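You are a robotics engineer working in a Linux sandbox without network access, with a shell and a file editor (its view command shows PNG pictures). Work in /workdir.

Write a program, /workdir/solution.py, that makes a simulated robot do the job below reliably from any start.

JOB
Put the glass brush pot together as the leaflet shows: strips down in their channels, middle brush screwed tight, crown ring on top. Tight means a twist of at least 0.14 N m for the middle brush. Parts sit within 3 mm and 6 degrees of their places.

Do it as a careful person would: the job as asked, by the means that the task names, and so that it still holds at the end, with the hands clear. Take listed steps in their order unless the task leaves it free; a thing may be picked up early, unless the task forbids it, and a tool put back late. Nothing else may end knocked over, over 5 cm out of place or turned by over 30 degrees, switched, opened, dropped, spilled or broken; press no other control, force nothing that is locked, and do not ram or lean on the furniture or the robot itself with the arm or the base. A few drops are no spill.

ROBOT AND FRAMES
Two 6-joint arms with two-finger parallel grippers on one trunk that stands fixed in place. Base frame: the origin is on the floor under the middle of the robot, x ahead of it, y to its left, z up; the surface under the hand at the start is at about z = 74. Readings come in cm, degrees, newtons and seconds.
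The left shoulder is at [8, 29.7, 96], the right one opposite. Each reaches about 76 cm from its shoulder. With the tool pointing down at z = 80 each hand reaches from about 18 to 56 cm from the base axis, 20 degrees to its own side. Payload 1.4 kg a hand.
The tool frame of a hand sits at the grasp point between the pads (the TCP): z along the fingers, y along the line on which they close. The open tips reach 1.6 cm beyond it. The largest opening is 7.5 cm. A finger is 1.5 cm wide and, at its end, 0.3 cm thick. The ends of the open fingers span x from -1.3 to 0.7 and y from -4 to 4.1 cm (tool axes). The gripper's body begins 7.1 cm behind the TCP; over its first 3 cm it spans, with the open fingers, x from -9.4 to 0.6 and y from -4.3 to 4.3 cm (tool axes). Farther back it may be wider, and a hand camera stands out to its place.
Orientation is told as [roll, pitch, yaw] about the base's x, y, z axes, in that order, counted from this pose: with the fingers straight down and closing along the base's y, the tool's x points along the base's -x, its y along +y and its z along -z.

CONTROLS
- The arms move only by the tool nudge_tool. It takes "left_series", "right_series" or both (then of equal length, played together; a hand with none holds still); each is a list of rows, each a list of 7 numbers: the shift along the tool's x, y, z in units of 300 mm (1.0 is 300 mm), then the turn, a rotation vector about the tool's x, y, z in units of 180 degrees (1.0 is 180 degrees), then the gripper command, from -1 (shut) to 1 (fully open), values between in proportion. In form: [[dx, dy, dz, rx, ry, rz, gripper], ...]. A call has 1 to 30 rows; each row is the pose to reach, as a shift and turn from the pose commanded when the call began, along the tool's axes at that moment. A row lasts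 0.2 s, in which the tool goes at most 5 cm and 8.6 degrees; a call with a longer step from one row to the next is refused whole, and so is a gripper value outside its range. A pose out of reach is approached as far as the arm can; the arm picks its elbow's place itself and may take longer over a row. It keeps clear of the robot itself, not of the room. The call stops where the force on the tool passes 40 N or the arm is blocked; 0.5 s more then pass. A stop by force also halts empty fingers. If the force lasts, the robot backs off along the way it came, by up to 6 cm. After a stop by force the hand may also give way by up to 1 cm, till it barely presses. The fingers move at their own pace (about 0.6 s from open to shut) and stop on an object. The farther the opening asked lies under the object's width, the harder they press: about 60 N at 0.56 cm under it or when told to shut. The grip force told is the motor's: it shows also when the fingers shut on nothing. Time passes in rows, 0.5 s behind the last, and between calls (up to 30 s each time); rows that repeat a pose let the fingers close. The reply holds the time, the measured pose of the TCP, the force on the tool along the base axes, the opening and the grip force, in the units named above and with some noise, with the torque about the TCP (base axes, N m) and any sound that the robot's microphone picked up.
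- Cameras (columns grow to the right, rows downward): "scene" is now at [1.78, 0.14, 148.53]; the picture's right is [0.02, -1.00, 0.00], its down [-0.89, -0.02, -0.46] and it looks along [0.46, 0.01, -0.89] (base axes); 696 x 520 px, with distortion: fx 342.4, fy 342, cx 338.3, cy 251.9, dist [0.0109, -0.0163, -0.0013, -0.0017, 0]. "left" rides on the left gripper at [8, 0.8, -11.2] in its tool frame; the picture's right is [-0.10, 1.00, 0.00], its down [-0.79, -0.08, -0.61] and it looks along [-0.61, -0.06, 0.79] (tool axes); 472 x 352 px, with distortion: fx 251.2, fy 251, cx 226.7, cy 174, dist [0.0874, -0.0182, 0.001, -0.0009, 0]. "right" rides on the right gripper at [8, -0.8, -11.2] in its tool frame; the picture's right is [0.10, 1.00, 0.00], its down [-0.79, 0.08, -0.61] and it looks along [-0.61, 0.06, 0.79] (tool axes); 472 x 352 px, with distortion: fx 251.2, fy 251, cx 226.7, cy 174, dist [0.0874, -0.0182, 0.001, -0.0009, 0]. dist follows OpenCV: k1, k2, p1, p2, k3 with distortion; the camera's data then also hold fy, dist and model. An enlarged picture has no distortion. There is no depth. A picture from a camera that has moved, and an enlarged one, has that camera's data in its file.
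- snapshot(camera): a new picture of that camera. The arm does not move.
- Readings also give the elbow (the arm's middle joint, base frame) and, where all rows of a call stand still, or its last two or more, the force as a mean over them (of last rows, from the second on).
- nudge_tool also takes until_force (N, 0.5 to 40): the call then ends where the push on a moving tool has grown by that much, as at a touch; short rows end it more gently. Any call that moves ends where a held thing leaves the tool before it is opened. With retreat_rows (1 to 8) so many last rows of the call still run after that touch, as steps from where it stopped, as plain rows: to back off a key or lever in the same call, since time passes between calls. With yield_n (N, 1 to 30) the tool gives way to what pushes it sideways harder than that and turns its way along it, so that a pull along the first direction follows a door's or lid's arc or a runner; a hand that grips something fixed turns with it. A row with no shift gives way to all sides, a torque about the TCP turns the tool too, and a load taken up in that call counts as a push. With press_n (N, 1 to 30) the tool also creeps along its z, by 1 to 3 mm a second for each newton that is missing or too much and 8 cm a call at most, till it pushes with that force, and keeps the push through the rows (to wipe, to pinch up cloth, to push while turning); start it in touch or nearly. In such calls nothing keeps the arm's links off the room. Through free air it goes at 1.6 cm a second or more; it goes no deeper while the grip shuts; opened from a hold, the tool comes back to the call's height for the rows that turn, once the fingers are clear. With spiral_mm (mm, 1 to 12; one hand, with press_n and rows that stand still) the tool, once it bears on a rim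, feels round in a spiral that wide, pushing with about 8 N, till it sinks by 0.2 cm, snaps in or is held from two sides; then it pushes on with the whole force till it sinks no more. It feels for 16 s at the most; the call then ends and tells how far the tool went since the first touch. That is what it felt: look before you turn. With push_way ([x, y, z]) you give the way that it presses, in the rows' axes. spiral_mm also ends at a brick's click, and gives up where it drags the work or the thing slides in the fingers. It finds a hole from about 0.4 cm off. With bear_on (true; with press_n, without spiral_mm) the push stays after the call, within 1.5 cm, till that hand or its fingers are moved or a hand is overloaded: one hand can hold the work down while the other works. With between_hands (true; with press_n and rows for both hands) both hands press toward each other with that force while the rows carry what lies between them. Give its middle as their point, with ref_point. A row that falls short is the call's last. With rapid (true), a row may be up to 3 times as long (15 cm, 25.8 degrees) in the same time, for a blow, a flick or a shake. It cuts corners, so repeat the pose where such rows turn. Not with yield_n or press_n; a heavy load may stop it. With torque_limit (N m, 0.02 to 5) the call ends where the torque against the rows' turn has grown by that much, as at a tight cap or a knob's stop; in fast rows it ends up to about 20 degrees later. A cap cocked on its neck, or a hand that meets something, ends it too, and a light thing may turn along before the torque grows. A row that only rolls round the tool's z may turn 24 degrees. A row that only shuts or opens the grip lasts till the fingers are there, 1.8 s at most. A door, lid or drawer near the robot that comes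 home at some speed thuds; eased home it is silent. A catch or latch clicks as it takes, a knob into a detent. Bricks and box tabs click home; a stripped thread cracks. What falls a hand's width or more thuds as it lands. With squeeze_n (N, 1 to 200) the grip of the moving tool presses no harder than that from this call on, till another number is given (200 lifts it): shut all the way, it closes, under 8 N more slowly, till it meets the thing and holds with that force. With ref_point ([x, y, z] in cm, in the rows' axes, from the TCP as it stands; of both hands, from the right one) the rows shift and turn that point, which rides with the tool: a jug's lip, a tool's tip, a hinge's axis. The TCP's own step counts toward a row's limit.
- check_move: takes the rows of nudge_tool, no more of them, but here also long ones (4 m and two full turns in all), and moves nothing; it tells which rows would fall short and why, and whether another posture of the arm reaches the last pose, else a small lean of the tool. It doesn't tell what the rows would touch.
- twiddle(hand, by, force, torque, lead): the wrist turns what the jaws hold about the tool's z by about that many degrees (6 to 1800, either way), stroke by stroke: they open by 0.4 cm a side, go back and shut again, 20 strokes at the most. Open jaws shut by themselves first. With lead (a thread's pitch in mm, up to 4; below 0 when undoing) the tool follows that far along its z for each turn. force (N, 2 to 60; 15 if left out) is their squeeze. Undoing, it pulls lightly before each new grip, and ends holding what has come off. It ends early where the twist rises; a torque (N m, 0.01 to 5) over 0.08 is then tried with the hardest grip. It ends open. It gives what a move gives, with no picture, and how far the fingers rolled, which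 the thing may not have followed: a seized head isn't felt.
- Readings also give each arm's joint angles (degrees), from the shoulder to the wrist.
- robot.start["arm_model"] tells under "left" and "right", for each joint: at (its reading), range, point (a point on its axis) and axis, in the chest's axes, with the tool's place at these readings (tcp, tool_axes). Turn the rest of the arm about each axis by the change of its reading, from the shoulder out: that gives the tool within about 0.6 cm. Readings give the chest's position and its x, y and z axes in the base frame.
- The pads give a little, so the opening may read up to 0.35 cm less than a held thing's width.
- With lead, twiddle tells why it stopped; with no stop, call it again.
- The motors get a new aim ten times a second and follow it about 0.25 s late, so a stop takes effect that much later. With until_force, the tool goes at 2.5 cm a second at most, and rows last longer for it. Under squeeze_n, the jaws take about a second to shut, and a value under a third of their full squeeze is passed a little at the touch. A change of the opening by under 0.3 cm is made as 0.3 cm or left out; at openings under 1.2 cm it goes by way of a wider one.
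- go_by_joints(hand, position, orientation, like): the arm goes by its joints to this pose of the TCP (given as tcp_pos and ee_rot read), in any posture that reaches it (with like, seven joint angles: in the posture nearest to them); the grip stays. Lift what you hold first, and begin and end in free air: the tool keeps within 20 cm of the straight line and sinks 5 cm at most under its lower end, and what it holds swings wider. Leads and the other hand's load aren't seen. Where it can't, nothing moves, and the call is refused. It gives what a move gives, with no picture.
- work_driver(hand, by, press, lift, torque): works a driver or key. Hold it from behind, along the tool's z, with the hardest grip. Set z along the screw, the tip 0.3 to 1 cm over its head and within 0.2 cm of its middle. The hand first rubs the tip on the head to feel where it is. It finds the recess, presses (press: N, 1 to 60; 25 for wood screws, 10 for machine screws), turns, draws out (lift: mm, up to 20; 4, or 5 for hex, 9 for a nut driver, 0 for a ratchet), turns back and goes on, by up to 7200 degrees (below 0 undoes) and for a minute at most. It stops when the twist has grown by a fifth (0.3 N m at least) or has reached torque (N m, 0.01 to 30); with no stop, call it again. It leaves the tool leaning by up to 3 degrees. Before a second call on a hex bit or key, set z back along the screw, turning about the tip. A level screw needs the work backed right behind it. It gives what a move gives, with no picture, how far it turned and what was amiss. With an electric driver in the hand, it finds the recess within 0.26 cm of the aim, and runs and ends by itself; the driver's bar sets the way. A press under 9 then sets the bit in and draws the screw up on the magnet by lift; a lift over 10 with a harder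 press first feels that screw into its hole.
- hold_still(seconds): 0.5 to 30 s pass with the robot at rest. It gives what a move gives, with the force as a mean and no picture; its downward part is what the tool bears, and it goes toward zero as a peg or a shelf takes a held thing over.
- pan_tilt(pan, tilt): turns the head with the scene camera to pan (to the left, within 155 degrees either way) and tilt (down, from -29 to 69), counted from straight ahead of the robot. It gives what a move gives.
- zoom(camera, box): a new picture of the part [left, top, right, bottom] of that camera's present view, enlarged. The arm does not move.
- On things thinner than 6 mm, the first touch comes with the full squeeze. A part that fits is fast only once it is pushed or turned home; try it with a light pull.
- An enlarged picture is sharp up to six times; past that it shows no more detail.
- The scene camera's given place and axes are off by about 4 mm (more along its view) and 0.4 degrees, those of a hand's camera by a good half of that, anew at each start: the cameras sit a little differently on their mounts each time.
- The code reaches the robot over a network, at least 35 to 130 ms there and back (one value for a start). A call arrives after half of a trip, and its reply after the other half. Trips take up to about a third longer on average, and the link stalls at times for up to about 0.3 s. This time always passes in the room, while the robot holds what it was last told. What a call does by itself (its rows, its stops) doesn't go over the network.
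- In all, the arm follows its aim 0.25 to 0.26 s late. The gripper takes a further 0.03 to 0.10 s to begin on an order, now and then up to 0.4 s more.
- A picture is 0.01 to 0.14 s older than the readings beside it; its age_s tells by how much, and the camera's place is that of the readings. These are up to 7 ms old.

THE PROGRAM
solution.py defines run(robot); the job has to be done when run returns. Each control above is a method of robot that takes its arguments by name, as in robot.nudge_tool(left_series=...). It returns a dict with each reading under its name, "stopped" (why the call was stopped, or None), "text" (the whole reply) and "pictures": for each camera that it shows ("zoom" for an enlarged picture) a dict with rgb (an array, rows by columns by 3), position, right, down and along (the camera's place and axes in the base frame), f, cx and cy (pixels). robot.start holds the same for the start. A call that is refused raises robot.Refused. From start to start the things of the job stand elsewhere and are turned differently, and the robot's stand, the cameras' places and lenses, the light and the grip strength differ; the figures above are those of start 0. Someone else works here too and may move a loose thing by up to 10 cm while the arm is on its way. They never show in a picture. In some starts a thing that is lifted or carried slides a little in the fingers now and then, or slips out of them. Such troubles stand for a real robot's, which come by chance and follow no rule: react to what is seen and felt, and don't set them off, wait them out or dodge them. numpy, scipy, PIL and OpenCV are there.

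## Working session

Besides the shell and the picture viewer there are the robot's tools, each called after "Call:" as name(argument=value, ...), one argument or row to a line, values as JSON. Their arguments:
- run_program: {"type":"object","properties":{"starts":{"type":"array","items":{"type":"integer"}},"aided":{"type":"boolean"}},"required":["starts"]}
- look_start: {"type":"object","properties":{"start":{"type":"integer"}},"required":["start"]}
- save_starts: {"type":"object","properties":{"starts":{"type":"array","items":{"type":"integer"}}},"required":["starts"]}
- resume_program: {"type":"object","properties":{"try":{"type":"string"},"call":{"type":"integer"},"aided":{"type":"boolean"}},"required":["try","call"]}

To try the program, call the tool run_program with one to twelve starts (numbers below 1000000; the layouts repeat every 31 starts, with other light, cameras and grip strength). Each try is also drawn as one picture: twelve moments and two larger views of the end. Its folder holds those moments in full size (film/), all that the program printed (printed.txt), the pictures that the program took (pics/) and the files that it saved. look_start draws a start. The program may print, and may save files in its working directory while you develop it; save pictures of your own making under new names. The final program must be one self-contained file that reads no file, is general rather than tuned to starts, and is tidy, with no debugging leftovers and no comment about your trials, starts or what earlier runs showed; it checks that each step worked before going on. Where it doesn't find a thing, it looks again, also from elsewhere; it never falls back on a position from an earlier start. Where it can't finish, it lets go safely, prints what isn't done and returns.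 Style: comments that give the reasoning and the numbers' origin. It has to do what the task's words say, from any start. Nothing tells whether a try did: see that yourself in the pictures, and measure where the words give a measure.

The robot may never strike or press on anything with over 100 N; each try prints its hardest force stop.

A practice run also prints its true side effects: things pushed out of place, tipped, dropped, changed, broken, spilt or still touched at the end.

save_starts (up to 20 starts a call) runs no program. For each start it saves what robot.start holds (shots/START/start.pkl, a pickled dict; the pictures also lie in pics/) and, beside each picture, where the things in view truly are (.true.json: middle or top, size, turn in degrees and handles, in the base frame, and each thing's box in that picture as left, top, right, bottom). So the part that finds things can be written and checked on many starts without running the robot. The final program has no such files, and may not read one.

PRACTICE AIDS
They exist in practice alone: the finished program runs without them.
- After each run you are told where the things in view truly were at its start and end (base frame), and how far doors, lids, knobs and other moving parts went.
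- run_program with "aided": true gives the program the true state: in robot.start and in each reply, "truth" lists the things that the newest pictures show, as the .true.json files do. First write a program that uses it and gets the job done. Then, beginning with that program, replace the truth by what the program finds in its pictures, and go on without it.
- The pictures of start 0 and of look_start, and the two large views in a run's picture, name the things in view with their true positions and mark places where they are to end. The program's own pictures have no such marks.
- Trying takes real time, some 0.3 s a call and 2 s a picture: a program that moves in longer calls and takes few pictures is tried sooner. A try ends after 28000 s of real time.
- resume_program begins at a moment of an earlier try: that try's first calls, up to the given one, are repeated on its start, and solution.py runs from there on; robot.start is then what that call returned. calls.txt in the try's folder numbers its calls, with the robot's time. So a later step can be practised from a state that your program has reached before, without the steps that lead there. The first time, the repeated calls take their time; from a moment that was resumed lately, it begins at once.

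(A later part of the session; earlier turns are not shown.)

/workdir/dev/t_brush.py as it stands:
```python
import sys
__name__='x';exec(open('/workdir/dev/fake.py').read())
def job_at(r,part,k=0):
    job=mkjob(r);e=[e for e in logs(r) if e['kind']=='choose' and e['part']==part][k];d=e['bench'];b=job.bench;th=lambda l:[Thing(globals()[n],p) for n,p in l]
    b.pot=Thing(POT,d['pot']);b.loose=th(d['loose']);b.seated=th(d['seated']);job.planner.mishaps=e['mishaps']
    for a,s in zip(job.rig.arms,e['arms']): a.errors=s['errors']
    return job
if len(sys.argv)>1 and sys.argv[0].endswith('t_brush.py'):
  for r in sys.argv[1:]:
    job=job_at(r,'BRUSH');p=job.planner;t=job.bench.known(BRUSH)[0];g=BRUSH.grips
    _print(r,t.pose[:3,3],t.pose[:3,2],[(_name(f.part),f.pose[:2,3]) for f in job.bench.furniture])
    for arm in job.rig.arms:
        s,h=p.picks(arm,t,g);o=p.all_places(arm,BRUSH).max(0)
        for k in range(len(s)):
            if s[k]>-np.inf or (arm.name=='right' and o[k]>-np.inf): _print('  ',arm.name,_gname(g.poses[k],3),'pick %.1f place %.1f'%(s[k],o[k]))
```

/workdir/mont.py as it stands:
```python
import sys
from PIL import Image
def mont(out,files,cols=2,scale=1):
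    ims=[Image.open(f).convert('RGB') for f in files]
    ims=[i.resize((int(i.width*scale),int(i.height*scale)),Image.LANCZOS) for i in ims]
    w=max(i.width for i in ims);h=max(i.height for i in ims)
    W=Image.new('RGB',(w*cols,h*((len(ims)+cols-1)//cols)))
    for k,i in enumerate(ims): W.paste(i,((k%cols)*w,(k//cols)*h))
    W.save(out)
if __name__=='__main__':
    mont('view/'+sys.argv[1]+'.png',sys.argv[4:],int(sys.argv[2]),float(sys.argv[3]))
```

Call:
run_program(
  starts=[8,18,15,17,19,20,38,45,31,37,47,33],
  aided=true,
)

```text
start 8: the program ran to its end; ended at 777 s after 516 calls; force stops 0; side effects: none; picture: runs/019_start8/film.png
truly, at the start (base frame, cm): brush pot middle [45.5, -13.2, 82.1], turned -55.0 degrees; brush strip middle [27.9, 31.0, 75.7], turned -133.0 degrees; brush strip middle [42.7, 29.6, 76.0], turned 125.0 degrees; brush strip middle [51.3, 26.0, 76.1], turned -91.0 degrees; brush strip middle [33.3, 30.5, 75.7], turned -108.0 degrees; brush strip middle [49.1, 1.3, 75.1], turned -78.0 degrees; brush strip middle [34.7, 12.6, 75.5], turned -10.0 degrees; crown ring middle [46.8, -45.0, 75.9], turned -160.0 degrees; middle brush middle [32.7, -25.6, 76.5], turned 104.0 degrees; strip tray middle [43.4, 15.8, 76.2], turned -85.0 degrees; ring tray middle [42.5, -43.9, 76.7], turned -74.0 degrees
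truly, at the end (base frame, cm): brush pot middle [45.5, -13.2, 82.1], turned -55.0 degrees; brush strip middle [40.5, -10.8, 82.3], turned 65.0 degrees; brush strip middle [41.0, -16.4, 82.3], turned 125.0 degrees; brush strip middle [46.1, -18.7, 82.3], turned -175.0 degrees; brush strip middle [50.7, -15.5, 82.3], turned -115.0 degrees; brush strip middle [45.1, -7.6, 82.3], turned 5.0 degrees; brush strip middle [50.1, -10.0, 82.3], turned -55.0 degrees; crown ring middle [45.6, -13.2, 87.7], turned 132.0 degrees; middle brush middle [45.5, -13.2, 83.5], turned -93.0 degrees; ring tray middle [42.5, -43.9, 76.7], turned -74.0 degrees
The brush pot is put together.

start 18: the program ran to its end; ended at 888 s after 600 calls; force stops 0; side effects: none; picture: runs/019_start18/film.png
truly, at the start (base frame, cm): brush pot middle [57.1, -11.0, 82.1], turned -164.0 degrees; brush strip middle [67.4, 26.8, 75.5], turned -5.0 degrees; brush strip middle [44.2, 24.9, 75.5], turned -14.0 degrees; brush strip middle [37.4, 21.7, 75.1], turned 173.0 degrees; brush strip middle [43.1, 8.2, 75.6], turned -87.0 degrees; brush strip middle [55.6, 19.1, 75.5], turned 168.0 degrees; brush strip middle [65.9, 3.4, 75.1], turned -26.0 degrees; crown ring middle [52.3, -51.7, 75.9], turned -90.0 degrees; middle brush middle [48.1, -34.4, 76.5], turned 94.0 degrees; strip tray middle [55.5, 23.4, 76.2], turned -90.0 degrees
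truly, at the end (base frame, cm): brush pot middle [57.2, -11.0, 82.1], turned -164.0 degrees; brush strip middle [51.8, -9.5, 82.3], turned 76.0 degrees; brush strip middle [61.1, -6.9, 82.3], turned -44.0 degrees; brush strip middle [55.7, -5.6, 82.3], turned 16.0 degrees; brush strip middle [53.2, -14.9, 82.3], turned 136.0 degrees; brush strip middle [58.7, -16.4, 82.3], turned -164.0 degrees; brush strip middle [62.6, -12.3, 82.3], turned -104.0 degrees; crown ring middle [57.1, -11.0, 87.7], turned -8.0 degrees; middle brush middle [57.2, -11.0, 83.5], turned 142.0 degrees; ring tray middle [53.9, -48.3, 76.7], turned -86.0 degrees
Setback: the right arm is held back.
The brush pot is put together.

start 15: the program ran to its end; ended at 837 s after 604 calls; force stops 0; side effects: none; picture: runs/019_start15/film.png
truly, at the start (base frame, cm): brush pot middle [41.5, -11.6, 82.1], turned 86.0 degrees; brush strip middle [62.6, 42.9, 75.1], turned 127.0 degrees; brush strip middle [40.9, 3.2, 75.7], turned -29.0 degrees; brush strip middle [47.7, 43.6, 75.1], turned -141.0 degrees; brush strip middle [32.5, 28.7, 75.6], turned -10.0 degrees; brush strip middle [39.7, 14.5, 76.1], turned -77.0 degrees; brush strip middle [46.3, 36.6, 75.9], turned -116.0 degrees; crown ring middle [48.9, -42.0, 75.9], turned -95.0 degrees; middle brush middle [25.7, -26.2, 76.5], turned -23.0 degrees; strip tray middle [47.3, 26.2, 76.2], turned -98.0 degrees
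truly, at the end (base frame, cm): brush pot middle [41.5, -11.6, 82.1], turned 86.0 degrees; brush strip middle [43.9, -16.7, 82.3], turned -154.0 degrees; brush strip middle [39.1, -6.6, 82.3], turned 26.0 degrees; brush strip middle [47.1, -12.1, 82.3], turned -94.0 degrees; brush strip middle [44.7, -7.0, 82.3], turned -34.0 degrees; brush strip middle [35.9, -11.2, 82.3], turned 86.0 degrees; brush strip middle [38.3, -16.2, 82.3], turned 146.0 degrees; crown ring middle [41.4, -11.7, 87.7], turned -23.0 degrees; middle brush middle [41.5, -11.6, 83.5], turned 56.0 degrees; ring tray middle [45.1, -40.2, 76.7], turned -95.0 degrees
Setback: the right arm is held back.
Setback: the middle brush slipped out of the right hand.
Setback: the middle brush slipped out of the right hand.
Setback: the middle brush slipped out of the right hand.
The brush pot is put together.

start 17: the program ran to its end; ended at 837 s after 547 calls; force stops 0; side effects: none; picture: runs/019_start17/film.png
truly, at the start (base frame, cm): brush pot middle [50.7, -14.7, 82.1], turned -171.0 degrees; brush strip middle [52.1, -0.2, 75.7], turned -177.0 degrees; brush strip middle [44.5, 3.3, 75.6], turned -144.0 degrees; brush strip middle [53.0, 14.5, 75.5], turned -29.0 degrees; brush strip middle [41.5, 14.9, 77.0], turned 52.0 degrees; brush strip middle [50.0, 22.1, 75.5], turned -103.0 degrees; brush strip middle [30.3, 8.8, 75.1], turned 136.0 degrees; crown ring middle [56.9, -49.0, 75.9], turned -94.0 degrees; middle brush middle [52.3, -29.8, 76.5], turned -91.0 degrees; strip tray middle [51.6, 18.2, 76.2], turned -103.0 degrees; ring tray middle [53.0, -47.2, 76.7], turned -94.0 degrees
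truly, at the end (base frame, cm): brush pot middle [50.7, -14.7, 82.1], turned -171.0 degrees; brush strip middle [45.4, -12.8, 82.3], turned 69.0 degrees; brush strip middle [55.9, -16.7, 82.3], turned -111.0 degrees; brush strip middle [46.4, -18.3, 82.3], turned 129.0 degrees; brush strip middle [49.7, -9.2, 82.3], turned 9.0 degrees; brush strip middle [51.7, -20.2, 82.3], turned -171.0 degrees; brush strip middle [55.1, -11.2, 82.3], turned -51.0 degrees; crown ring middle [50.7, -14.6, 87.7], turned -76.0 degrees; middle brush middle [50.7, -14.7, 83.5], turned 73.0 degrees; ring tray middle [53.0, -47.2, 76.7], turned -94.0 degrees
The brush pot is put together.

start 19: the program ran to its end; ended at 588 s after 414 calls; force stops 0; side effects: none; picture: runs/019_start19/film.png
truly, at the start (base frame, cm): brush pot middle [41.6, -5.6, 82.1], turned -179.0 degrees; brush strip middle [41.6, 18.0, 75.8], turned -91.0 degrees; brush strip middle [45.4, 43.2, 75.8], turned -59.0 degrees; brush strip middle [53.3, 26.4, 76.1], turned -174.0 degrees; brush strip middle [42.5, 29.3, 75.5], turned 8.0 degrees; brush strip middle [34.5, 37.2, 76.1], turned 120.0 degrees; brush strip middle [26.2, 13.5, 75.1], turned 22.0 degrees; crown ring middle [47.5, -35.5, 75.9], turned -90.0 degrees; middle brush middle [26.8, -20.7, 76.5], turned -64.0 degrees; strip tray middle [43.5, 29.0, 76.2], turned -90.0 degrees; ring tray middle [43.5, -34.0, 76.7], turned -90.0 degrees
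truly, at the end (base frame, cm): brush pot middle [41.6, -5.6, 82.1], turned -179.0 degrees; brush strip middle [36.7, -2.9, 82.3], turned 61.0 degrees; brush strip middle [36.8, -8.5, 82.3], turned 122.0 degrees; brush strip middle [46.5, -8.3, 82.3], turned -119.0 degrees; brush strip middle [41.4, 0.0, 82.3], turned 1.0 degrees; brush strip middle [41.7, -11.2, 82.3], turned -178.0 degrees; brush strip middle [46.4, -2.8, 82.3], turned -59.0 degrees; crown ring middle [47.5, -35.5, 75.9], turned -90.0 degrees; middle brush middle [26.8, -20.7, 76.5], turned -64.0 degrees; ring tray middle [43.5, -34.0, 76.7], turned -90.0 degrees; strip tray middle [43.5, 29.0, 76.2], turned -90.0 degrees
Setback: the strip slipped out of the left hand.
No middle brush is to be found within reach.
Not done: middle brush on its post; middle brush tight; crown ring on top.

start 20: the program ran to its end; ended at 1039 s after 647 calls; force stops 0; side effects: none; picture: runs/019_start20/film.png
truly, at the start (base frame, cm): brush pot middle [50.0, -12.1, 82.1], turned -20.0 degrees; brush strip middle [50.2, 2.3, 75.7], turned 26.0 degrees; brush strip middle [60.0, 33.4, 75.9], turned 127.0 degrees; brush strip middle [51.9, 25.1, 76.1], turned 2.0 degrees; brush strip middle [58.3, 17.9, 75.5], turned 170.0 degrees; brush strip middle [40.4, 13.5, 76.1], turned -164.0 degrees; brush strip middle [40.0, 25.0, 77.0], turned 38.0 degrees; crown ring middle [59.6, -42.1, 75.9], turned 180.0 degrees; middle brush middle [30.5, -33.6, 76.5], turned -15.0 degrees; strip tray middle [48.2, 19.4, 76.2], turned -95.0 degrees
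truly, at the end (base frame, cm): brush pot middle [50.0, -12.1, 82.1], turned -20.0 degrees; brush strip middle [52.0, -6.9, 82.3], turned -20.0 degrees; brush strip middle [48.1, -17.4, 82.3], turned 160.0 degrees; brush strip middle [46.5, -7.8, 82.3], turned 39.0 degrees; brush strip middle [55.6, -11.2, 82.3], turned -81.0 degrees; brush strip middle [53.6, -16.5, 82.3], turned -141.0 degrees; brush strip middle [44.5, -13.0, 82.3], turned 99.0 degrees; crown ring middle [49.9, -12.1, 87.7], turned -144.0 degrees; middle brush middle [50.0, -12.1, 83.5], turned 70.0 degrees
Setback: the strip slipped out of the left hand.
Setback: the strip missed its place.
Setback: no free way for the left arm.
The brush pot is put together.

start 38: the program ran to its end; ended at 837 s after 565 calls; force stops 0; side effects: none; picture: runs/019_start38/film.png
truly, at the start (base frame, cm): brush pot middle [54.6, -1.1, 82.1], turned -118.0 degrees; brush strip middle [47.5, 29.4, 75.5], turned 161.0 degrees; brush strip middle [34.9, 30.6, 75.5], turned 170.0 degrees; brush strip middle [62.9, 41.6, 76.4], turned -115.0 degrees; brush strip middle [39.6, 28.2, 77.0], turned 162.0 degrees; brush strip middle [39.1, 54.2, 75.7], turned 179.0 degrees; brush strip middle [44.3, 43.8, 76.0], turned 150.0 degrees; crown ring middle [51.3, -32.6, 75.9], turned -99.0 degrees; middle brush middle [32.7, -18.1, 76.5], turned 164.0 degrees; strip tray middle [46.1, 34.5, 76.2], turned -90.0 degrees; ring tray middle [47.6, -30.5, 76.7], turned -99.0 degrees
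truly, at the end (base frame, cm): brush pot middle [54.6, -1.1, 82.1], turned -118.0 degrees; brush strip middle [59.3, 1.9, 82.3], turned -58.0 degrees; brush strip middle [59.5, -3.6, 82.3], turned -118.0 degrees; brush strip middle [54.4, 4.5, 82.3], turned 2.0 degrees; brush strip middle [49.6, 1.6, 82.3], turned 62.0 degrees; brush strip middle [49.8, -4.0, 82.3], turned 122.0 degrees; brush strip middle [54.8, -6.7, 82.3], turned -178.0 degrees; crown ring middle [54.6, -1.0, 87.7], turned -16.0 degrees; middle brush middle [54.6, -1.1, 83.5], turned 123.0 degrees; strip tray middle [46.1, 34.5, 76.2], turned -90.0 degrees; ring tray middle [47.6, -30.5, 76.7], turned -99.0 degrees
Setback: the left arm is held back.
The brush pot is put together.

start 45: the program ran to its end; ended at 806 s after 560 calls; force stops 0; side effects: none; picture: runs/019_start45/film.png
truly, at the start (base frame, cm): brush pot middle [50.4, -8.3, 82.1], turned -122.0 degrees; brush strip middle [40.5, 28.7, 75.5], turned 20.0 degrees; brush strip middle [45.2, 21.8, 77.3], turned 162.0 degrees; brush strip middle [63.2, 20.6, 76.3], turned -68.0 degrees; brush strip middle [48.0, 20.6, 75.5], turned 167.0 degrees; brush strip middle [52.9, 22.4, 76.1], turned 9.0 degrees; brush strip middle [55.4, 28.3, 76.1], turned 44.0 degrees; crown ring middle [54.2, -42.0, 75.9], turned -101.0 degrees; middle brush middle [42.3, -32.1, 82.1], turned -101.0 degrees; strip tray middle [52.8, 27.9, 76.2], turned -72.0 degrees
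truly, at the end (base frame, cm): brush pot middle [50.4, -8.3, 82.1], turned -122.0 degrees; brush strip middle [55.4, -5.7, 82.3], turned -62.0 degrees; brush strip middle [55.1, -11.2, 82.3], turned -122.0 degrees; brush strip middle [50.7, -2.7, 82.3], turned -2.0 degrees; brush strip middle [45.4, -10.8, 82.3], turned 118.0 degrees; brush strip middle [45.6, -5.3, 82.3], turned 58.0 degrees; brush strip middle [50.1, -13.9, 82.3], turned 178.0 degrees; crown ring middle [50.3, -8.3, 87.7], turned 16.0 degrees; middle brush middle [50.4, -8.3, 83.5], turned -16.0 degrees; ring tray middle [50.6, -39.8, 76.7], turned -101.0 degrees
Setback: the strip isn't where it was.
Setback: the strip slipped out of the left hand.
The brush pot is put together.

start 31: the program ran to its end; ended at 748 s after 518 calls; force stops 0; side effects: none; picture: runs/019_start31/film.png
truly, at the start (base frame, cm): brush pot middle [41.4, 1.9, 82.1], turned 83.0 degrees; brush strip middle [34.2, 29.6, 75.5], turned -11.0 degrees; brush strip middle [51.4, 45.3, 75.1], turned -67.0 degrees; brush strip middle [24.8, 14.1, 75.7], turned -112.0 degrees; brush strip middle [29.8, 33.4, 75.9], turned -172.0 degrees; brush strip middle [60.5, 27.2, 75.6], turned 179.0 degrees; brush strip middle [37.0, 45.0, 75.1], turned 109.0 degrees; crown ring middle [49.0, -35.4, 75.9], turned -70.0 degrees; middle brush middle [25.4, -21.5, 76.5], turned -11.0 degrees; strip tray middle [42.6, 26.8, 76.2], turned -84.0 degrees; ring tray middle [47.9, -36.7, 76.7], turned -92.0 degrees
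truly, at the end (base frame, cm): brush pot middle [41.4, 1.9, 82.1], turned 83.0 degrees; brush strip middle [38.1, -2.6, 82.3], turned 143.0 degrees; brush strip middle [43.6, -3.3, 82.3], turned -157.0 degrees; brush strip middle [39.2, 7.0, 82.3], turned 23.0 degrees; brush strip middle [35.9, 2.6, 82.3], turned 83.0 degrees; brush strip middle [47.0, 1.2, 82.3], turned -97.0 degrees; brush strip middle [44.8, 6.4, 82.3], turned -38.0 degrees; crown ring middle [41.4, 1.8, 87.7], turned 121.0 degrees; middle brush middle [41.4, 1.9, 83.5], turned -84.0 degrees; ring tray middle [47.9, -36.7, 76.7], turned -92.0 degrees; strip tray middle [42.6, 26.8, 76.2], turned -84.0 degrees
The brush pot is put together.

start 37: the program ran to its end; ended at 868 s after 584 calls; force stops 0; side effects: none; picture: runs/019_start37/film.png
truly, at the start (base frame, cm): brush pot middle [43.2, -0.9, 82.1], turned -155.0 degrees; brush strip middle [49.0, 43.4, 75.6], turned -80.0 degrees; brush strip middle [35.8, 43.3, 75.9], turned -124.0 degrees; brush strip middle [32.9, 6.1, 75.5], turned 111.0 degrees; brush strip middle [64.6, 41.8, 75.1], turned 2.0 degrees; brush strip middle [47.5, 35.2, 76.1], turned -2.0 degrees; brush strip middle [50.9, 17.7, 75.8], turned -97.0 degrees; crown ring middle [53.6, -28.9, 75.9], turned -12.0 degrees; middle brush middle [32.0, -22.7, 76.5], turned -20.0 degrees; strip tray middle [48.5, 29.0, 76.2], turned -90.0 degrees; ring tray middle [52.2, -29.0, 76.7], turned -78.0 degrees
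truly, at the end (base frame, cm): brush pot middle [43.2, -0.9, 82.1], turned -155.0 degrees; brush strip middle [40.8, 4.2, 82.3], turned 25.0 degrees; brush strip middle [46.4, 3.7, 82.3], turned -35.0 degrees; brush strip middle [40.0, -5.5, 82.3], turned 145.0 degrees; brush strip middle [45.6, -6.0, 82.3], turned -155.0 degrees; brush strip middle [37.6, -0.4, 82.3], turned 85.0 degrees; brush strip middle [48.8, -1.3, 82.3], turned -95.0 degrees; crown ring middle [43.2, -0.9, 87.7], turned 126.0 degrees; middle brush middle [43.2, -0.9, 83.5], turned 108.0 degrees
Setback: the right arm is held back.
The brush pot is put together.

start 47: the program ran to its end; ended at 876 s after 597 calls; force stops 0; side effects: none; picture: runs/019_start47/film.png
truly, at the start (base frame, cm): brush pot middle [57.8, -6.0, 82.1], turned 119.0 degrees; brush strip middle [54.6, 26.6, 75.5], turned 11.0 degrees; brush strip middle [70.9, 34.2, 75.1], turned 13.0 degrees; brush strip middle [55.9, 10.4, 75.1], turned 10.0 degrees; brush strip middle [37.5, 29.4, 75.1], turned 178.0 degrees; brush strip middle [64.0, 32.7, 76.1], turned 7.0 degrees; brush strip middle [43.3, 15.6, 75.6], turned 93.0 degrees; crown ring middle [55.1, -37.4, 75.9], turned -105.0 degrees; middle brush middle [44.0, -26.7, 82.1], turned -105.0 degrees; ring tray middle [51.7, -34.9, 76.7], turned -105.0 degrees
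truly, at the end (base frame, cm): brush pot middle [50.0, -7.9, 82.1], turned 124.0 degrees; brush strip middle [54.6, -4.8, 82.3], turned -56.0 degrees; brush strip middle [45.0, -5.4, 82.3], turned 64.0 degrees; brush strip middle [45.3, -11.0, 82.3], turned 124.0 degrees; brush strip middle [49.7, -2.3, 82.3], turned 4.0 degrees; brush strip middle [55.1, -10.4, 82.3], turned -116.0 degrees; brush strip middle [50.4, -13.5, 82.3], turned -176.0 degrees; crown ring middle [50.1, -7.9, 87.7], turned -171.0 degrees; middle brush middle [50.0, -7.9, 83.5], turned -55.0 degrees; ring tray middle [51.7, -34.9, 76.7], turned -105.0 degrees
Setback: the pot has been moved.
The brush pot is put together.

start 33: the program ran to its end; ended at 883 s after 626 calls; force stops 0; side effects: none; picture: runs/019_start33/film.png
truly, at the start (base frame, cm): brush pot middle [52.2, -20.4, 82.1], turned -88.0 degrees; brush strip middle [69.7, 9.6, 75.8], turned 83.0 degrees; brush strip middle [55.9, 27.4, 75.1], turned 82.0 degrees; brush strip middle [45.2, -0.5, 75.1], turned 69.0 degrees; brush strip middle [37.5, 14.1, 75.5], turned -14.0 degrees; brush strip middle [60.6, -6.0, 75.7], turned -14.0 degrees; brush strip middle [55.3, 16.8, 76.1], turned -113.0 degrees; crown ring middle [49.4, -49.7, 75.9], turned -99.0 degrees; middle brush middle [36.6, -37.8, 82.1], turned -80.0 degrees; strip tray middle [48.5, 14.0, 76.2], turned -102.0 degrees; ring tray middle [45.7, -47.6, 76.7], turned -99.0 degrees
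truly, at the end (base frame, cm): brush pot middle [59.1, -22.0, 82.1], turned -88.0 degrees; brush strip middle [56.4, -26.9, 82.3], turned 152.0 degrees; brush strip middle [53.5, -22.1, 82.3], turned 92.0 degrees; brush strip middle [56.2, -17.2, 82.3], turned 32.0 degrees; brush strip middle [61.7, -17.0, 82.3], turned -28.0 degrees; brush strip middle [64.7, -21.8, 82.3], turned -88.0 degrees; brush strip middle [62.0, -26.7, 82.3], turned -148.0 degrees; crown ring middle [59.1, -21.9, 87.7], turned -47.0 degrees; middle brush middle [59.1, -22.0, 83.5], turned 62.0 degrees; ring tray middle [45.7, -47.6, 76.7], turned -99.0 degrees
Setback: the pot has been moved.
Setback: the crown ring isn't where the hand should hold it.
The brush pot is put together.
```

```bash
cd /workdir; grep "BRUSH\|PRINT" runs/019_start19/trace.txt | cut -c1-220; ./py dev/t_brush.py 019_start19; for s in 15 18 20 38 37 33; do echo "== $s"; grep -B6 "PRINT Setback" runs/019_start$s/trace.txt | grep -v "cal " | cut -c1-230; done
```

```text
[52 t54 r124 c13] located BRUSH [ 26.   -20.76  76.78] z [-0.9  -0.44  0.  ] x [-0.02  0.02 -1.  ] share 0.71 like 56.68
[89 t118 r321 c47] PRINT Setback: the strip slipped out of the left hand.
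[398 t562 r1463 c158] located BRUSH [ 26.1  -20.84  76.56] z [-0.9  -0.44 -0.01] x [ 0.06 -0.11 -0.99] share 0.68 like 45.47
[403 t569 r1487 c161] located BRUSH [ 26.06 -20.8   76.64] z [-0.9  -0.44  0.  ] x [-0.07  0.13 -0.99] share 0.71 like 57.44
[408 t576 r1510 c164] located BRUSH [ 26.07 -20.83  76.57] z [-0.9  -0.44  0.01] x [ 0.14 -0.32 -0.94] share 0.67 like 54.06
[413 t584 r1532 c166] located BRUSH [ 26.11 -20.85  76.46] z [-0.9  -0.44  0.01] x [-0.01 -0.01 -1.  ] share 0.71 like 43.10
[413 t584 r1532 c167] PRINT No middle brush is to be found within reach.
[414 t588 r1537 c167] PRINT Not done: middle brush on its post; middle brush tight; crown ring on top.
019_start19 [ 32.92 -17.54  76.52] [-0.9  -0.44  0.  ] [('LEAFLET', array([ 67.91, -12.48])), ('STRIP_TRAY', array([43.08, 28.89])), ('RING_TRAY', array([ 42.84, -34.4 ]))]
   right w3.0 z14.1 lean30 pick -inf place 1.2
   right w3.0 z14.4 lean30 pick -inf place 1.1
   right w3.0 z14.0 lean30 pick -inf place 3.0
   right w3.0 z14.3 lean30 pick -inf place 3.0
   right w3.0 z14.1 lean45 pick -inf place 2.0
   right w3.0 z14.3 lean45 pick -inf place 1.8
   right w3.0 z13.9 lean45 pick -inf place 3.0
   right w3.0 z14.2 lean45 pick -inf place 3.0
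   right w3.0 z14.1 lean60 pick -inf place 2.2
   right w3.0 z14.3 lean60 pick -inf place 2.2
   right w3.0 z13.9 lean60 pick -inf place 3.0
   right w3.0 z14.1 lean60 pick -inf place 3.0
   right w3.0 z13.9 lean75 pick -inf place 3.0
   right w3.0 z14.0 lean75 pick -inf place 3.0
   right w3.0 z13.9 lean90 pick -inf place 0.9
   right w3.0 z13.9 lean90 pick -inf place 1.0
== 15
[399 t522 r1370 c118]   pot now [-0. -0. -0.] [0. 0. 0.] share 0.80 tried 254.00
[400 t522 r1372 c118] SEATS middle brush [0] 0.03/3/1.10
[402 t525 r1380 c120] TAKE  right BRUSH [ 26.58 -26.15  76.86] w3.0 z13.9 lean75 open 5.40 q [-33.  30.  45. -47.  12. -73.]
[404 t528 r1388 c120]   recog BRUSH [-0.28  0.6   0.16] [ 4.   1.9 -0.4] share 0.62 [84.] like 32.51 sd [0.35 0.17 0.05]
[405 t530 r1391 c120]   reach right 1 calls, off [ 0.21 -0.03  0.1 ] 0.90 F [ 0.5 -0.1  1.3] misses []
[406 t531 r1392 c120]   reach right 1 calls, off [ 0.76 -1.26  2.21] 0.90 F [-0.2 -0.9  1.3] misses []
[406 t531 r1392 c120] PRINT Setback: the right arm is held back.
--
[415 t540 r1413 c123] TAKE  right BRUSH [ 26.44 -26.19  76.64] w3.0 z14.1 lean60 open 5.40 q [-21.  12.  58. -58.  28.  93.]
[417 t544 r1420 c124]   recog BRUSH [-0.1   0.01  0.21] [-0.5 -0.3  0.7] share 0.82 [172.] like 28.51 sd [0.05 0.03 0.09]
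[418 t545 r1423 c124]   reach right 1 calls, off [-0.01 -0.39  0.14] 0.70 F [-0.6 -1.4  1.2] misses []
[419 t547 r1425 c124]   reach right 1 calls, off [-0.19 -0.03 -0.1 ] 0.19 F [-0.6 -0.9  1. ] misses []
[420 t548 r1429 c124]   gap 3.07
[421 t551 r1434 c124]    ! nudge_tool stopped in row 6 (right hand): the held thing left the tool; the commanded pose is now the measured one 
[421 t551 r1434 c124] PRINT Setback: the middle brush slipped out of the right hand.
--
[430 t560 r1468 c127] TAKE  right BRUSH [ 29.68 -27.44  76.73] w3.0 z13.9 lean60 open 5.40 q [-44.  25.  58. -74.  30. -57.]
[433 t566 r1479 c127]   recog BRUSH [ 0.16 -0.22 -0.1 ] [-0.  -0.2  0.5] share 0.86 [119.] like 16.69 sd [0.24 0.08 0.03]
[434 t568 r1481 c127]   reach right 1 calls, off [-0.16 -0.13 -0.07] 0.43 F [-0.1 -0.7  1.8] misses []
[435 t570 r1483 c127]   reach right 1 calls, off [ 0.07 -0.07  0.01] 0.13 F [-1.  -0.1  1.2] misses []
[436 t571 r1486 c127]   gap 3.11
[437 t572 r1491 c127]    ! nudge_tool stopped in row 6 (right hand): the held thing left the tool; the commanded pose is now the measured one 
[437 t572 r1491 c127] PRINT Setback: the middle brush slipped out of the right hand.
--
[446 t582 r1521 c130] TAKE  right BRUSH [ 30.38 -26.51  76.51] w3.0 z13.9 lean75 open 5.40 q [-26.  35.  33. -40.  10. -77.]
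[448 t585 r1526 c130]   recog BRUSH [-0.45  0.2   0.12] [ 1.4  2.9 -0.6] share 0.75 [103.] like 27.02 sd [0.31 0.22 0.05]
[449 t586 r1529 c130]   reach right 1 calls, off [ 0.12 -0.05  0.23] 0.67 F [0.2 0.6 0.6] misses []
[451 t589 r1535 c130]   reach right 2 calls, off [-0.1  -0.04 -0.07] 0.28 F [-2.7  1.3  1.5] misses [0.19]
[452 t590 r1539 c130]   gap 3.07
[453 t592 r1545 c130]    ! nudge_tool stopped in row 6 (right hand): the held thing left the tool; the commanded pose is now the measured one 
[453 t592 r1545 c130] PRINT Setback: the middle brush slipped out of the right hand.
== 18
[280 t369 r869 c91]   reach left 1 calls, off [0.05 0.09 0.02] 0.31 F [-4.  -0.9  0.4] misses []
[281 t371 r871 c91]   gap 0.80
[285 t379 r890 c92] TAKE  right STRIP [ 35.08 -11.71  90.77] w2.4 z12.2 lean75 open 4.80 q [  -6.   27.   53.  -62.   70. -111.]
[288 t382 r898 c93]   recog STRIP [-0.22  0.09  0.18] [1.9 4.2 0.1] share 0.93 [70. 78.] like 13.73 sd [0.09 0.03 0.03]
[289 t384 r902 c93]   reach right 1 calls, off [ 0.04 -0.2  -0.07] 0.55 F [ 0.5 -1.5 -1.8] misses []
[292 t387 r908 c93]   reach right 3 calls, off [ 0.04 -0.74  0.38] 0.46 F [ 2.5 -2.8 -2.5] misses [0.99, 0.83]
[292 t387 r908 c93] PRINT Setback: the right arm is held back.
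== 20
[127 t173 r457 c63] TAKE  left STRIP [40.21 13.62 75.74] w2.4 z12.2 lean60 open 4.80 q [  1.  28.  47. -89. -27. 108.]
[129 t177 r463 c63]   recog STRIP [-0.23  0.1   0.09] [ 0.  -0.7  0. ] share 0.92 [79.] like 14.52 sd [0.26 0.03 0.02]
[132 t180 r468 c64]   reach left 3 calls, off [-0.01  0.03 -0.09] 0.33 F [-1.2  0.1  0.4] misses [0.25, 0.27]
[133 t182 r470 c64]   reach left 1 calls, off [-0.04 -0.1  -0.02] 0.40 F [ 1.8  1.5 -0.6] misses []
[134 t183 r471 c64]   gap 2.32
[135 t185 r474 c64]    ! nudge_tool stopped in row 6 (left hand): the held thing left the tool; the commanded pose is now the measured one 
[135 t185 r474 c64] PRINT Setback: the strip slipped out of the left hand.
--
[400 t600 r1572 c188]     step [0.02 0.04 0.16]
[401 t600 r1574 c188]     step [ 0.02  0.04 -0.16]
[402 t601 r1577 c188]     step [-0.17  0.06 -0.39]
[405 t603 r1589 c189]   recog STRIP [-0.15  0.03  0.08] [ 0.  -0.   7.5] share 0.84 [67. 34.] like 5.79 sd [0.02 0.03 0.05]
[405 t603 r1589 c189]   held off seat [-0.45  0.05 -1.94] [0.1 0.6 7.7] vs truth [ 0.4  -0.1  -0.15]
[405 t603 r1589 c189]   MISSED
[406 t605 r1596 c189] PRINT Setback: the strip missed its place.
--
[488 t711 r1967 c211]   recog BRUSH [-0.34 -0.06  0.11] [-1.2  0.7  0.1] share 0.73 [133.  14.] like 5.64 sd [0.04 0.13 0.03]
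[488 t711 r1967 c211]   held off seat [ 0.14 -0.21 -0.94] [-2.1 -0.6  0.2] vs truth [-0.27  0.16  0.26]
[488 t711 r1967 c211]   MISSED
[493 t738 r2053 c233]   POT NOT SEEN left
[495 t738 r2057 c233]   recog BRUSH [ 0.1  -0.22 -0.25] [ 0.4  0.4 -0.1] share 0.48 [80. 97.] like 35.33 sd [0.05 0.04 0.02]
[495 t738 r2057 c233]   held off seat [-0.28 -0.26 -0.35] [-0.1  1.3 -0.2] vs truth [0.05 0.1  0.15]
[495 t738 r2093 c267] PRINT Setback: no free way for the left arm.
== 38
[125 t171 r422 c51]   pot now [-0.01 -0.02  0.  ] [0. 0. 0.] share 0.93 tried 351.00
[126 t171 r427 c54] SEATS strip [1, 2, 3, 4, 5] 0.93/27/-0.09 0.00/0/0.00 0.00/0/0.00 0.00/0/0.00 0.00/0/0.00 0.00/0/0.00
[129 t176 r436 c55] TAKE  left STRIP [34.54 30.21 75.42] w1.3 z12.2 lean75 open 3.70 q [ 26.  39.  21. -47. -11.  57.]
[131 t180 r440 c56]   recog STRIP [ 0.24 -0.    0.09] [0.5 4.5 0. ] share 0.49 [41.] like 4.78 sd [0.06 0.48 0.35]
[132 t182 r442 c56]   reach left 1 calls, off [0.01 0.24 0.14] 0.46 F [0.1 0.2 1. ] misses []
[134 t184 r446 c56]   reach left 2 calls, off [0.45 0.3  1.6 ] 1.80 F [-5.   4.  16.6] misses [1.8]
[134 t184 r446 c56] PRINT Setback: the left arm is held back.
== 37
[292 t399 r953 c100]   reach left 2 calls, off [-0.13  0.01  0.08] 0.49 F [-2.1  1.4  0. ] misses [0.46]
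[298 t404 r961 c100]   reach left 6 calls, off [-0.08 -0.14  0.12] 0.11 F [-6.2  2.   7.8] misses [0.31, 0.29, 0.25, 0.24, 0.26]
[299 t406 r963 c100]   gap 2.30
[302 t422 r1019 c109] TAKE  right STRIP [55.16 14.08 88.99] w2.4 z12.2 lean45 open 4.80 q [ 30.  52. -32. -72.  52.  49.]
[305 t425 r1035 c110]   recog STRIP [ 0.07 -0.01  0.05] [-0.1 -0.5  0.6] share 0.92 [95. 72.] like 7.64 sd [0.08 0.02 0.03]
[308 t429 r1051 c110]   reach right 3 calls, off [-0.08  0.02 -0.86] 0.86 F [8.  3.7 0.5] misses [0.33, 0.28]
[308 t429 r1051 c110] PRINT Setback: the right arm is held back.
== 33
[85 t116 r315 c44]   recog STRIP [-0.08 -0.51 -0.21] [-0.6 -0.4  2.2] share 0.96 [76.] like 8.18 sd [0.03 0.25 0.03]
[87 t119 r318 c44]   reach left 2 calls, off [-0.14  0.01  0.13] 0.28 F [0.6 1.3 1.6] misses [0.27]
[88 t121 r320 c44]   reach left 1 calls, off [-0.07  0.06 -0.14] 0.36 F [-0.9 -0.4  1.1] misses []
[89 t122 r321 c44]   gap 1.22
[90 t123 r325 c44] LINE UP left [ 55.61 -14.09  75.8 ] q [ -46.   40.  -13. -102.   17.   10.]
[93 t129 r338 c45]   pot now [0.06 0.14 0.  ] [-0.  -0.  -0.4] share 0.03 tried 340.00
[93 t129 r338 c45] PRINT Setback: the pot has been moved.
--
[585 t831 r2186 c131]   gap 2.75
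[586 t833 r2190 c131] LINE UP right [ 59.38 -21.66  89.25] q [  2.  41. -24. -47.  -0.   5.]
[589 t838 r2204 c132]   pot now [ 0.01 -0.01  0.  ] [ 0.  0. -0.] share 0.41 tried 231.00
[591 t843 r2216 c134]   POT NOT SEEN left
[593 t843 r2222 c134]   recog RING [-0.15  0.17  0.27] [-0.1  4.3 -0. ] share 0.28 [50. 53.] like 18.52 sd [0.04 0.02 0.04]
[593 t843 r2223 c135]   recog RING [0.9  1.47 1.34] [-11.7  16.5   2.3] share 0.04 [8. 7.] like 27.20 sd [0.06 0.06 0.07]
[593 t843 r2223 c135] PRINT Setback: the crown ring isn't where the hand should hold it.
```

```bash
cd /workdir; grep -A22 "t592 r1545 c130\] PRINT" runs/019_start15/trace.txt | cut -c1-220; grep "located BRUSH" runs/019_start15/trace.txt | cut -c1-200; cat dev/callpic.py; ls runs/019_start15/ runs/019_start15/film | head -30; sed -n '416,456p' runs/019_start15/calls.txt | cut -c1-150
```

```text
[453 t592 r1545 c130] PRINT Setback: the middle brush slipped out of the right hand.
[457 t597 r1557 c130]   pot now [-0. -0. -0.] [0. 0. 0.] share 0.80 tried 254.00
[458 t597 r1560 c131] SEATS middle brush [0] 0.02/2/1.25
[463 t602 r1576 c133] located BRUSH [ 28.59 -25.74  76.43] z [-0.06 -1.   -0.01] x [-0.02  0.01 -1.  ] share 0.66 like 59.22
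[463 t602 r1577 c133] TAKE  right BRUSH [ 28.37 -25.61  76.56] w3.0 z13.9 lean75 open 5.40 q [-32.  12.  68. -89.  22. -55.]
[465 t606 r1584 c134]   recog BRUSH [-0.3  -0.22  0.35] [-2.   2.5 -0. ] share 0.77 [105.] like 28.84 sd [0.29 0.14 0.04]
[466 t608 r1587 c134]   reach right 1 calls, off [-0.06 -0.2   0.02] 0.70 F [0.4 1.9 2.9] misses []
[467 t610 r1589 c134]   reach right 1 calls, off [ 0.12 -0.02  0.06] 0.28 F [-2.2  1.1  2.2] misses []
[468 t611 r1593 c134]   gap 3.00
[469 t613 r1598 c134] LINE UP right [ 42.47 -11.6   75.8 ] q [ 12. -13.  41. -98.  41.  19.]
[472 t620 r1625 c135]   pot now [-0. -0. -0.] [0.  0.  0.1] share 0.75 tried 224.00
[474 t624 r1642 c137]   POT NOT SEEN left
[476 t624 r1650 c137]   recog BRUSH [ 0.6   0.35 -0.03] [ 2.1 -3.7 -0.3] share 0.51 [108.  77.] like 24.31 sd [0.04 0.06 0.03]
[476 t624 r1650 c137]   held off seat [0.27 0.54 1.97] [ 2.5 -2.9 -0.7] vs truth [0.08 0.09 0.05]
[478 t629 r1670 c140]   POT NOT SEEN left
[480 t629 r1677 c140]   recog BRUSH [ 0.24  0.06 -0.01] [ 0.4 -1.7 -0.6] share 0.58 [135.  86. 104.] like 27.24 sd [0.03 0.04 0.02]
[480 t629 r1677 c140]   held off seat [0.2  0.41 1.97] [ 1.9 -2.7 -1.1] vs truth [0.07 0.03 0.06]
[482 t633 r1688 c140]   reach right 2 calls, off [ 0.01 -0.05 -0.07] 0.37 F [-0.4 -1.5 -0.5] misses [0.26]
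[484 t633 r1693 c141]   recog BRUSH [-0.14  0.14  0.07] [ 0.3  0.2 -0.1] share 0.62 [149.  71.] like 31.23 sd [0.05 0.08 0.02]
[484 t633 r1693 c141]   held off seat [-0.09  0.06  0.6 ] [ 0.2 -0.1  0.1] vs truth [-0.1  -0.03  0.2 ]
[485 t633 r1698 c141]   pot now [-0.  0. -0.] [0. 0. 0.] share 0.73 tried 221.00
[486 t635 r1702 c141]     step [-0.06  0.05  0.39]
[487 t636 r1705 c141]     step [0.07 0.01 0.27]
[50 t51 r117 c11] located BRUSH [ 26.53 -26.06  77.05] z [-0.37 -0.93 -0.07] x [ 0.12  0.03 -0.99] share 0.62 like 59.31
[415 t540 r1412 c123] located BRUSH [ 26.54 -26.07  76.94] z [-0.39 -0.92  0.02] x [-0.04 -0.   -1.  ] share 0.66 like 60.63
[430 t560 r1467 c126] located BRUSH [ 29.61 -27.15  76.79] z [-0.35 -0.94 -0.03] x [-0.06  0.05 -1.  ] share 0.58 like 58.12
[446 t582 r1520 c129] located BRUSH [ 30.46 -26.34  76.99] z [-0.31 -0.95  0.  ] x [ 0.08 -0.03 -1.  ] share 0.64 like 65.83
[463 t602 r1576 c133] located BRUSH [ 28.59 -25.74  76.43] z [-0.06 -1.   -0.01] x [-0.02  0.01 -1.  ] share 0.66 like 59.22
import sys,glob,re
sys.path.insert(0,'/workdir')
from mont import mont
files=[]
for a in sys.argv[2:]:
    run,n=a.split(':')
    calls=[l.split() for l in open(f'/workdir/runs/{run}/calls.txt')]
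    z=[int(c[0]) for c in calls if c and c[0].isdigit() and c[-1]=='zoom']
    pics=sorted(glob.glob(f'/workdir/runs/{run}/pics/*_zoom.png'),key=lambda f:int(re.search(r'(\d+)_zoom',f).group(1)))
    k=min(range(len(z)),key=lambda i:abs(z[i]-int(n)));print(a,z[k],pics[k]);files.append(pics[k])
mont('/workdir/view/a.png',files,int(sys.argv[1]),1)
runs/019_start15/:
calls.txt
film
film.png
log.pkl
pics
printed.txt
solution.py
trace.txt

runs/019_start15/film:
00_0s.png
01_29s.png
02_66s.png
03_93s.png
04_139s.png
05_198s.png
06_277s.png
07_382s.png
08_528s.png
09_618s.png
10_726s.png
11_837s.png
416 543.8 s nudge_tool
417 543.8 s zoom
418 545.4 s nudge_tool
419 547.0 s nudge_tool
420 548.5 s nudge_tool
421 550.6 s nudge_tool
422 551.5 s nudge_tool
423 553.3 s nudge_tool
424 556.3 s nudge_tool
425 556.4 s zoom
426 556.5 s zoom
427 557.0 s zoom
428 557.6 s zoom
429 560.5 s nudge_tool
430 560.6 s zoom
431 565.0 s nudge_tool
432 566.4 s nudge_tool
433 566.5 s zoom
434 568.0 s nudge_tool
435 569.6 s nudge_tool
436 570.7 s nudge_tool
437 572.5 s nudge_tool
438 573.5 s nudge_tool
439 575.2 s nudge_tool
440 577.4 s nudge_tool
441 577.5 s zoom
442 577.6 s zoom
443 578.1 s zoom
444 578.5 s zoom
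445 581.8 s nudge_tool
446 581.8 s zoom
447 584.6 s nudge_tool
448 584.6 s zoom
449 586.2 s nudge_tool
450 587.8 s nudge_tool
451 588.6 s nudge_tool
452 589.7 s nudge_tool
453 591.6 s nudge_tool
454 592.7 s nudge_tool
455 594.4 s nudge_tool
456 596.6 s nudge_tool
```

```bash
cd /workdir; for f in runs/01[5-9]*/trace.txt; do awk -v f=$f '/TAKE.*BRUSH/{t=$0;n=1} n&&/recog BRUSH/&&!r{r=$0} n&&/ gap /{g=$NF;getline;s=($0~/left the tool/)?"SLIP":"";getline; if($0~/left the tool/)s="SLIP2"; split(t,a,"BRUSH"); split(r,b,"BRUSH"); print f,g,s,substr(a[2],1,90),substr(b[2],1,40);n=0;r=""}' $f; done | sed 's/runs.//;s/.trace.txt//' | sort -k2 | cut -c1-190
```

```text
015_start2 2.98   [ 37.05 -37.57  82.27] w3.0 z13.9 lean60 open 5.40 q [ -1.  17.  20. -37. -42. -71.]  [ 0.36  0.09 -0.16] [ 2.4 -1.7  1.3] sh
019_start15 3.00   [ 28.37 -25.61  76.56] w3.0 z13.9 lean75 open 5.40 q [-32.  12.  68. -89.  22. -55.]  [-0.3  -0.22  0.35] [-2.   2.5 -0. ] sh
019_start20 3.00   [ 30.46 -33.29  76.58] w3.0 z13.9 lean75 open 5.40 q [-37.  39.  22. -35.   9. -68.]  [-0.59  0.23  0.14] [2.1 3.1 1.2] share
018_start9 3.01   [ 32.09 -46.99  76.56] w3.0 z14.1 lean45 open 5.40 q [-66.  19.  59. -92.  50.  46.]  [-0.26  0.35  0.32] [ 0.4 -0.9  0.2] sh
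019_start31 3.02   [ 26.14 -21.51  76.58] w3.0 z13.9 lean75 open 5.40 q [ 56.  32.  35. -59. -26.  22.]  [-0.25  0.22  0.1 ] [0.1 0.8 0.6] share
018_start4 3.02   [ 42.09 -14.51  76.54] w3.0 z13.9 lean60 open 5.40 q [ -69.   73.  -45.  -27.   31. -114.  [-0.22  0.02  0.28] [ 0.4  0.9 -1.1] sh
018_start3 3.03   [ 26.66 -26.35  76.53] w3.0 z13.9 lean75 open 5.40 q [ 49.  23.  50. -72. -25.  27.]  [-0.38  0.18 -0.08] [0.3 1.8 1.5] share
019_start33 3.03   [ 36.93 -37.84  82.31] w3.0 z13.9 lean75 open 5.40 q [  8.  17.  29. -42. -62. -83.]  [-0.21  0.14 -0.01] [-0.4  2.4 -0.4] sh
017_start0 3.04   [ 25.61 -21.48  76.9 ] w3.0 z13.9 lean60 open 5.40 q [ 56.  46.  17. -37. -28.  13.]  [0.14 0.08 0.03] [-0.3 -0.4  0.4] share
019_start45 3.04   [ 42.35 -32.51  82.36] w3.0 z13.9 lean60 open 5.40 q [ 17.  20.  23. -50. -62. -80.]  [-0.5   0.16 -0.2 ] [0.1 1.7 0.1] share
015_start16 3.04   [ 44.31 -27.43  82.65] w3.0 z13.9 lean75 open 5.40 q [ -17.    9.   61. -135.   57.   25.  [ 0.36  0.02 -0.49] [ 1.7 -1.4  0.4] sh
018_start2 3.04   [ 45.37 -37.93  76.92] w3.0 z13.9 lean90 open 5.40 q [ -3.  65. -36. -27. -23.  -1.]  [-0.14  0.18 -0.15] [-0.5  0.   0.4] sh
019_start18 3.04   [ 48.46 -34.34  76.54] w3.0 z13.9 lean105 open 5.40 q [  5.  54. -13. -57. -24.   8.]  [-0.73  0.31 -0.25] [2.4 2.5 0.9] share
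019_start17 3.05   [ 52.31 -29.05  76.57] w3.0 z14.1 lean45 open 5.40 q [ -10.   31.   47. -122.   23.  -16.  [-0.19  0.18  0.24] [-0.6  0.1  0.5] sh
018_start10 3.06   [ 25.26 -33.36  76.6 ] w3.0 z13.9 lean60 open 5.40 q [ 45.  28.  52. -66. -28.  37.]  [ 0.04 -0.56 -0.07] [-0.6  0.9 -0.2] sh
019_start8 3.06   [ 33.08 -25.18  76.53] w3.0 z13.9 lean90 open 3.80 q [ -31.   51.   33.  -27.   39. -111.  [0.11 0.31 0.11] [ 0.6 -0.6  0.3] share
019_start15 3.07 SLIP  [ 26.44 -26.19  76.64] w3.0 z14.1 lean60 open 5.40 q [-21.  12.  58. -58.  28.  93.]  [-0.28  0.6   0.16] [ 4.   1.9 -0.4] sh
019_start15 3.07 SLIP  [ 30.38 -26.51  76.51] w3.0 z13.9 lean75 open 5.40 q [-26.  35.  33. -40.  10. -77.]  [-0.45  0.2   0.12] [ 1.4  2.9 -0.6] sh
018_start13 3.08   [ 39.1  -33.56  76.63] w3.0 z13.9 lean90 open 5.40 q [  2.  47.  -3. -45. -11.   8.]  [-0.18 -0.18 -0.08] [-0.3  1.5  0.1] sh
019_start18 3.08   [ 39.37 -17.86  76.6 ] w3.0 z13.9 lean75 open 5.40 q [ 43.  53.  -7. -43. -32.  23.]  [-0.41  0.3   0.31] [0.9 2.1 0.8] share
017_start16 3.08   [ 44.23 -27.41  82.51] w3.0 z13.9 lean75 open 5.40 q [  28.   11.   57. -126.  -65.  -32.  [ 0.45 -0.3  -0.16] [ 0.1 -0.6  0.1] sh
016_start14 3.09   [ 42.11 -32.87  82.96] w3.0 z13.9 lean75 open 5.40 q [  18.    9.   63. -134.  -55.  -20.  [ 0.29 -0.35 -0.57] [-0.2 -1.8 -0. ] sh
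017_start6 3.10   [ 32.67 -22.24  76.54] w3.0 z13.9 lean60 open 5.40 q [-26.  40.  34. -44.  26. -82.]  [-0.18  0.57  0.4 ] [ 2.8  1.2 -0.7] sh
018_start12 3.10   [ 36.78 -38.72  76.61] w3.0 z13.9 lean75 open 5.40 q [  17.   24.   54. -100.  -27.   62.  [-0.06  0.4   0.67] [ 1.5  1.  -0.8] sh
018_start9 3.10 SLIP2  [ 39.   -24.96  76.53] w3.0 z13.9 lean90 open 5.40 q [-69.  65. -25. -78.   6. -82.]  [-0.45 -0.34  0.2 ] [-1.9  0.9  0.1] sh
019_start37 3.11   [ 31.87 -22.67  76.52] w3.0 z13.9 lean60 open 5.40 q [-26.  41.  33. -43.  26. -81.]  [-0.08  0.4   0.33] [ 2.4  0.4 -1. ] sh
019_start38 3.11   [ 32.29 -18.65  76.65] w3.0 z13.9 lean75 open 5.40 q [ 51.  43.  17. -56. -34.  17.]  [-0.1  -0.07  0.08] [ 0.1  1.8 -0.2] sh
019_start15 3.11 SLIP  [ 29.68 -27.44  76.73] w3.0 z13.9 lean60 open 5.40 q [-44.  25.  58. -74.  30. -57.]  [ 0.16 -0.22 -0.1 ] [-0.  -0.2  0.5] sh
018_start1 3.12   [ 31.22 -37.44  76.58] w3.0 z13.9 lean75 open 5.40 q [ 19.  30.  45. -81. -33.  34.]  [-0.03 -0.23 -0.  ] [0.1 0.9 0.1] share
018_start11 3.12   [ 40.45 -24.42  76.54] w3.0 z13.9 lean75 open 5.40 q [ -67.   59.  -13.  -80.    1. -104.  [-0.25 -0.33  0.21] [-1.8  2.   0.3] sh
019_start47 3.12   [ 43.16 -26.8   82.54] w3.0 z13.9 lean60 open 5.40 q [ 25.  15.  31. -64. -59. -70.]  [ 0.21  0.28 -0.31] [ 0.5  0.8 -0. ] sh
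015_start3 3.13   [ 28.14 -20.46  76.8 ] w3.0 z13.9 lean60 open 5.40 q [ 48.  48.   9. -32. -15.  26.]  [-0.29 -0.67  0.17] [ 0.1 -0.1  0.3] sh
015_start12 3.13   [ 36.99 -38.28  76.72] w3.0 z13.9 lean75 open 5.40 q [  19.   26.   60. -115.  -31.   61.  [-0.05 -0.05  0.18] [0.3 1.5 0.1] share
016_start7 3.14   [ 32.41 -18.61  76.82] w3.0 z13.9 lean75 open 5.40 q [ 53.  43.  19. -59. -41.  13.]  [ 0.03 -0.08  0.26] [0.9 1.5 0. ] share
018_start5 3.15   [ 30.54 -28.61  76.62] w3.0 z13.9 lean75 open 5.40 q [-35.  37.  34. -36.  18. -98.]  [0.43 0.4  0.09] [ 1.7 -0.9 -0.1] share
```

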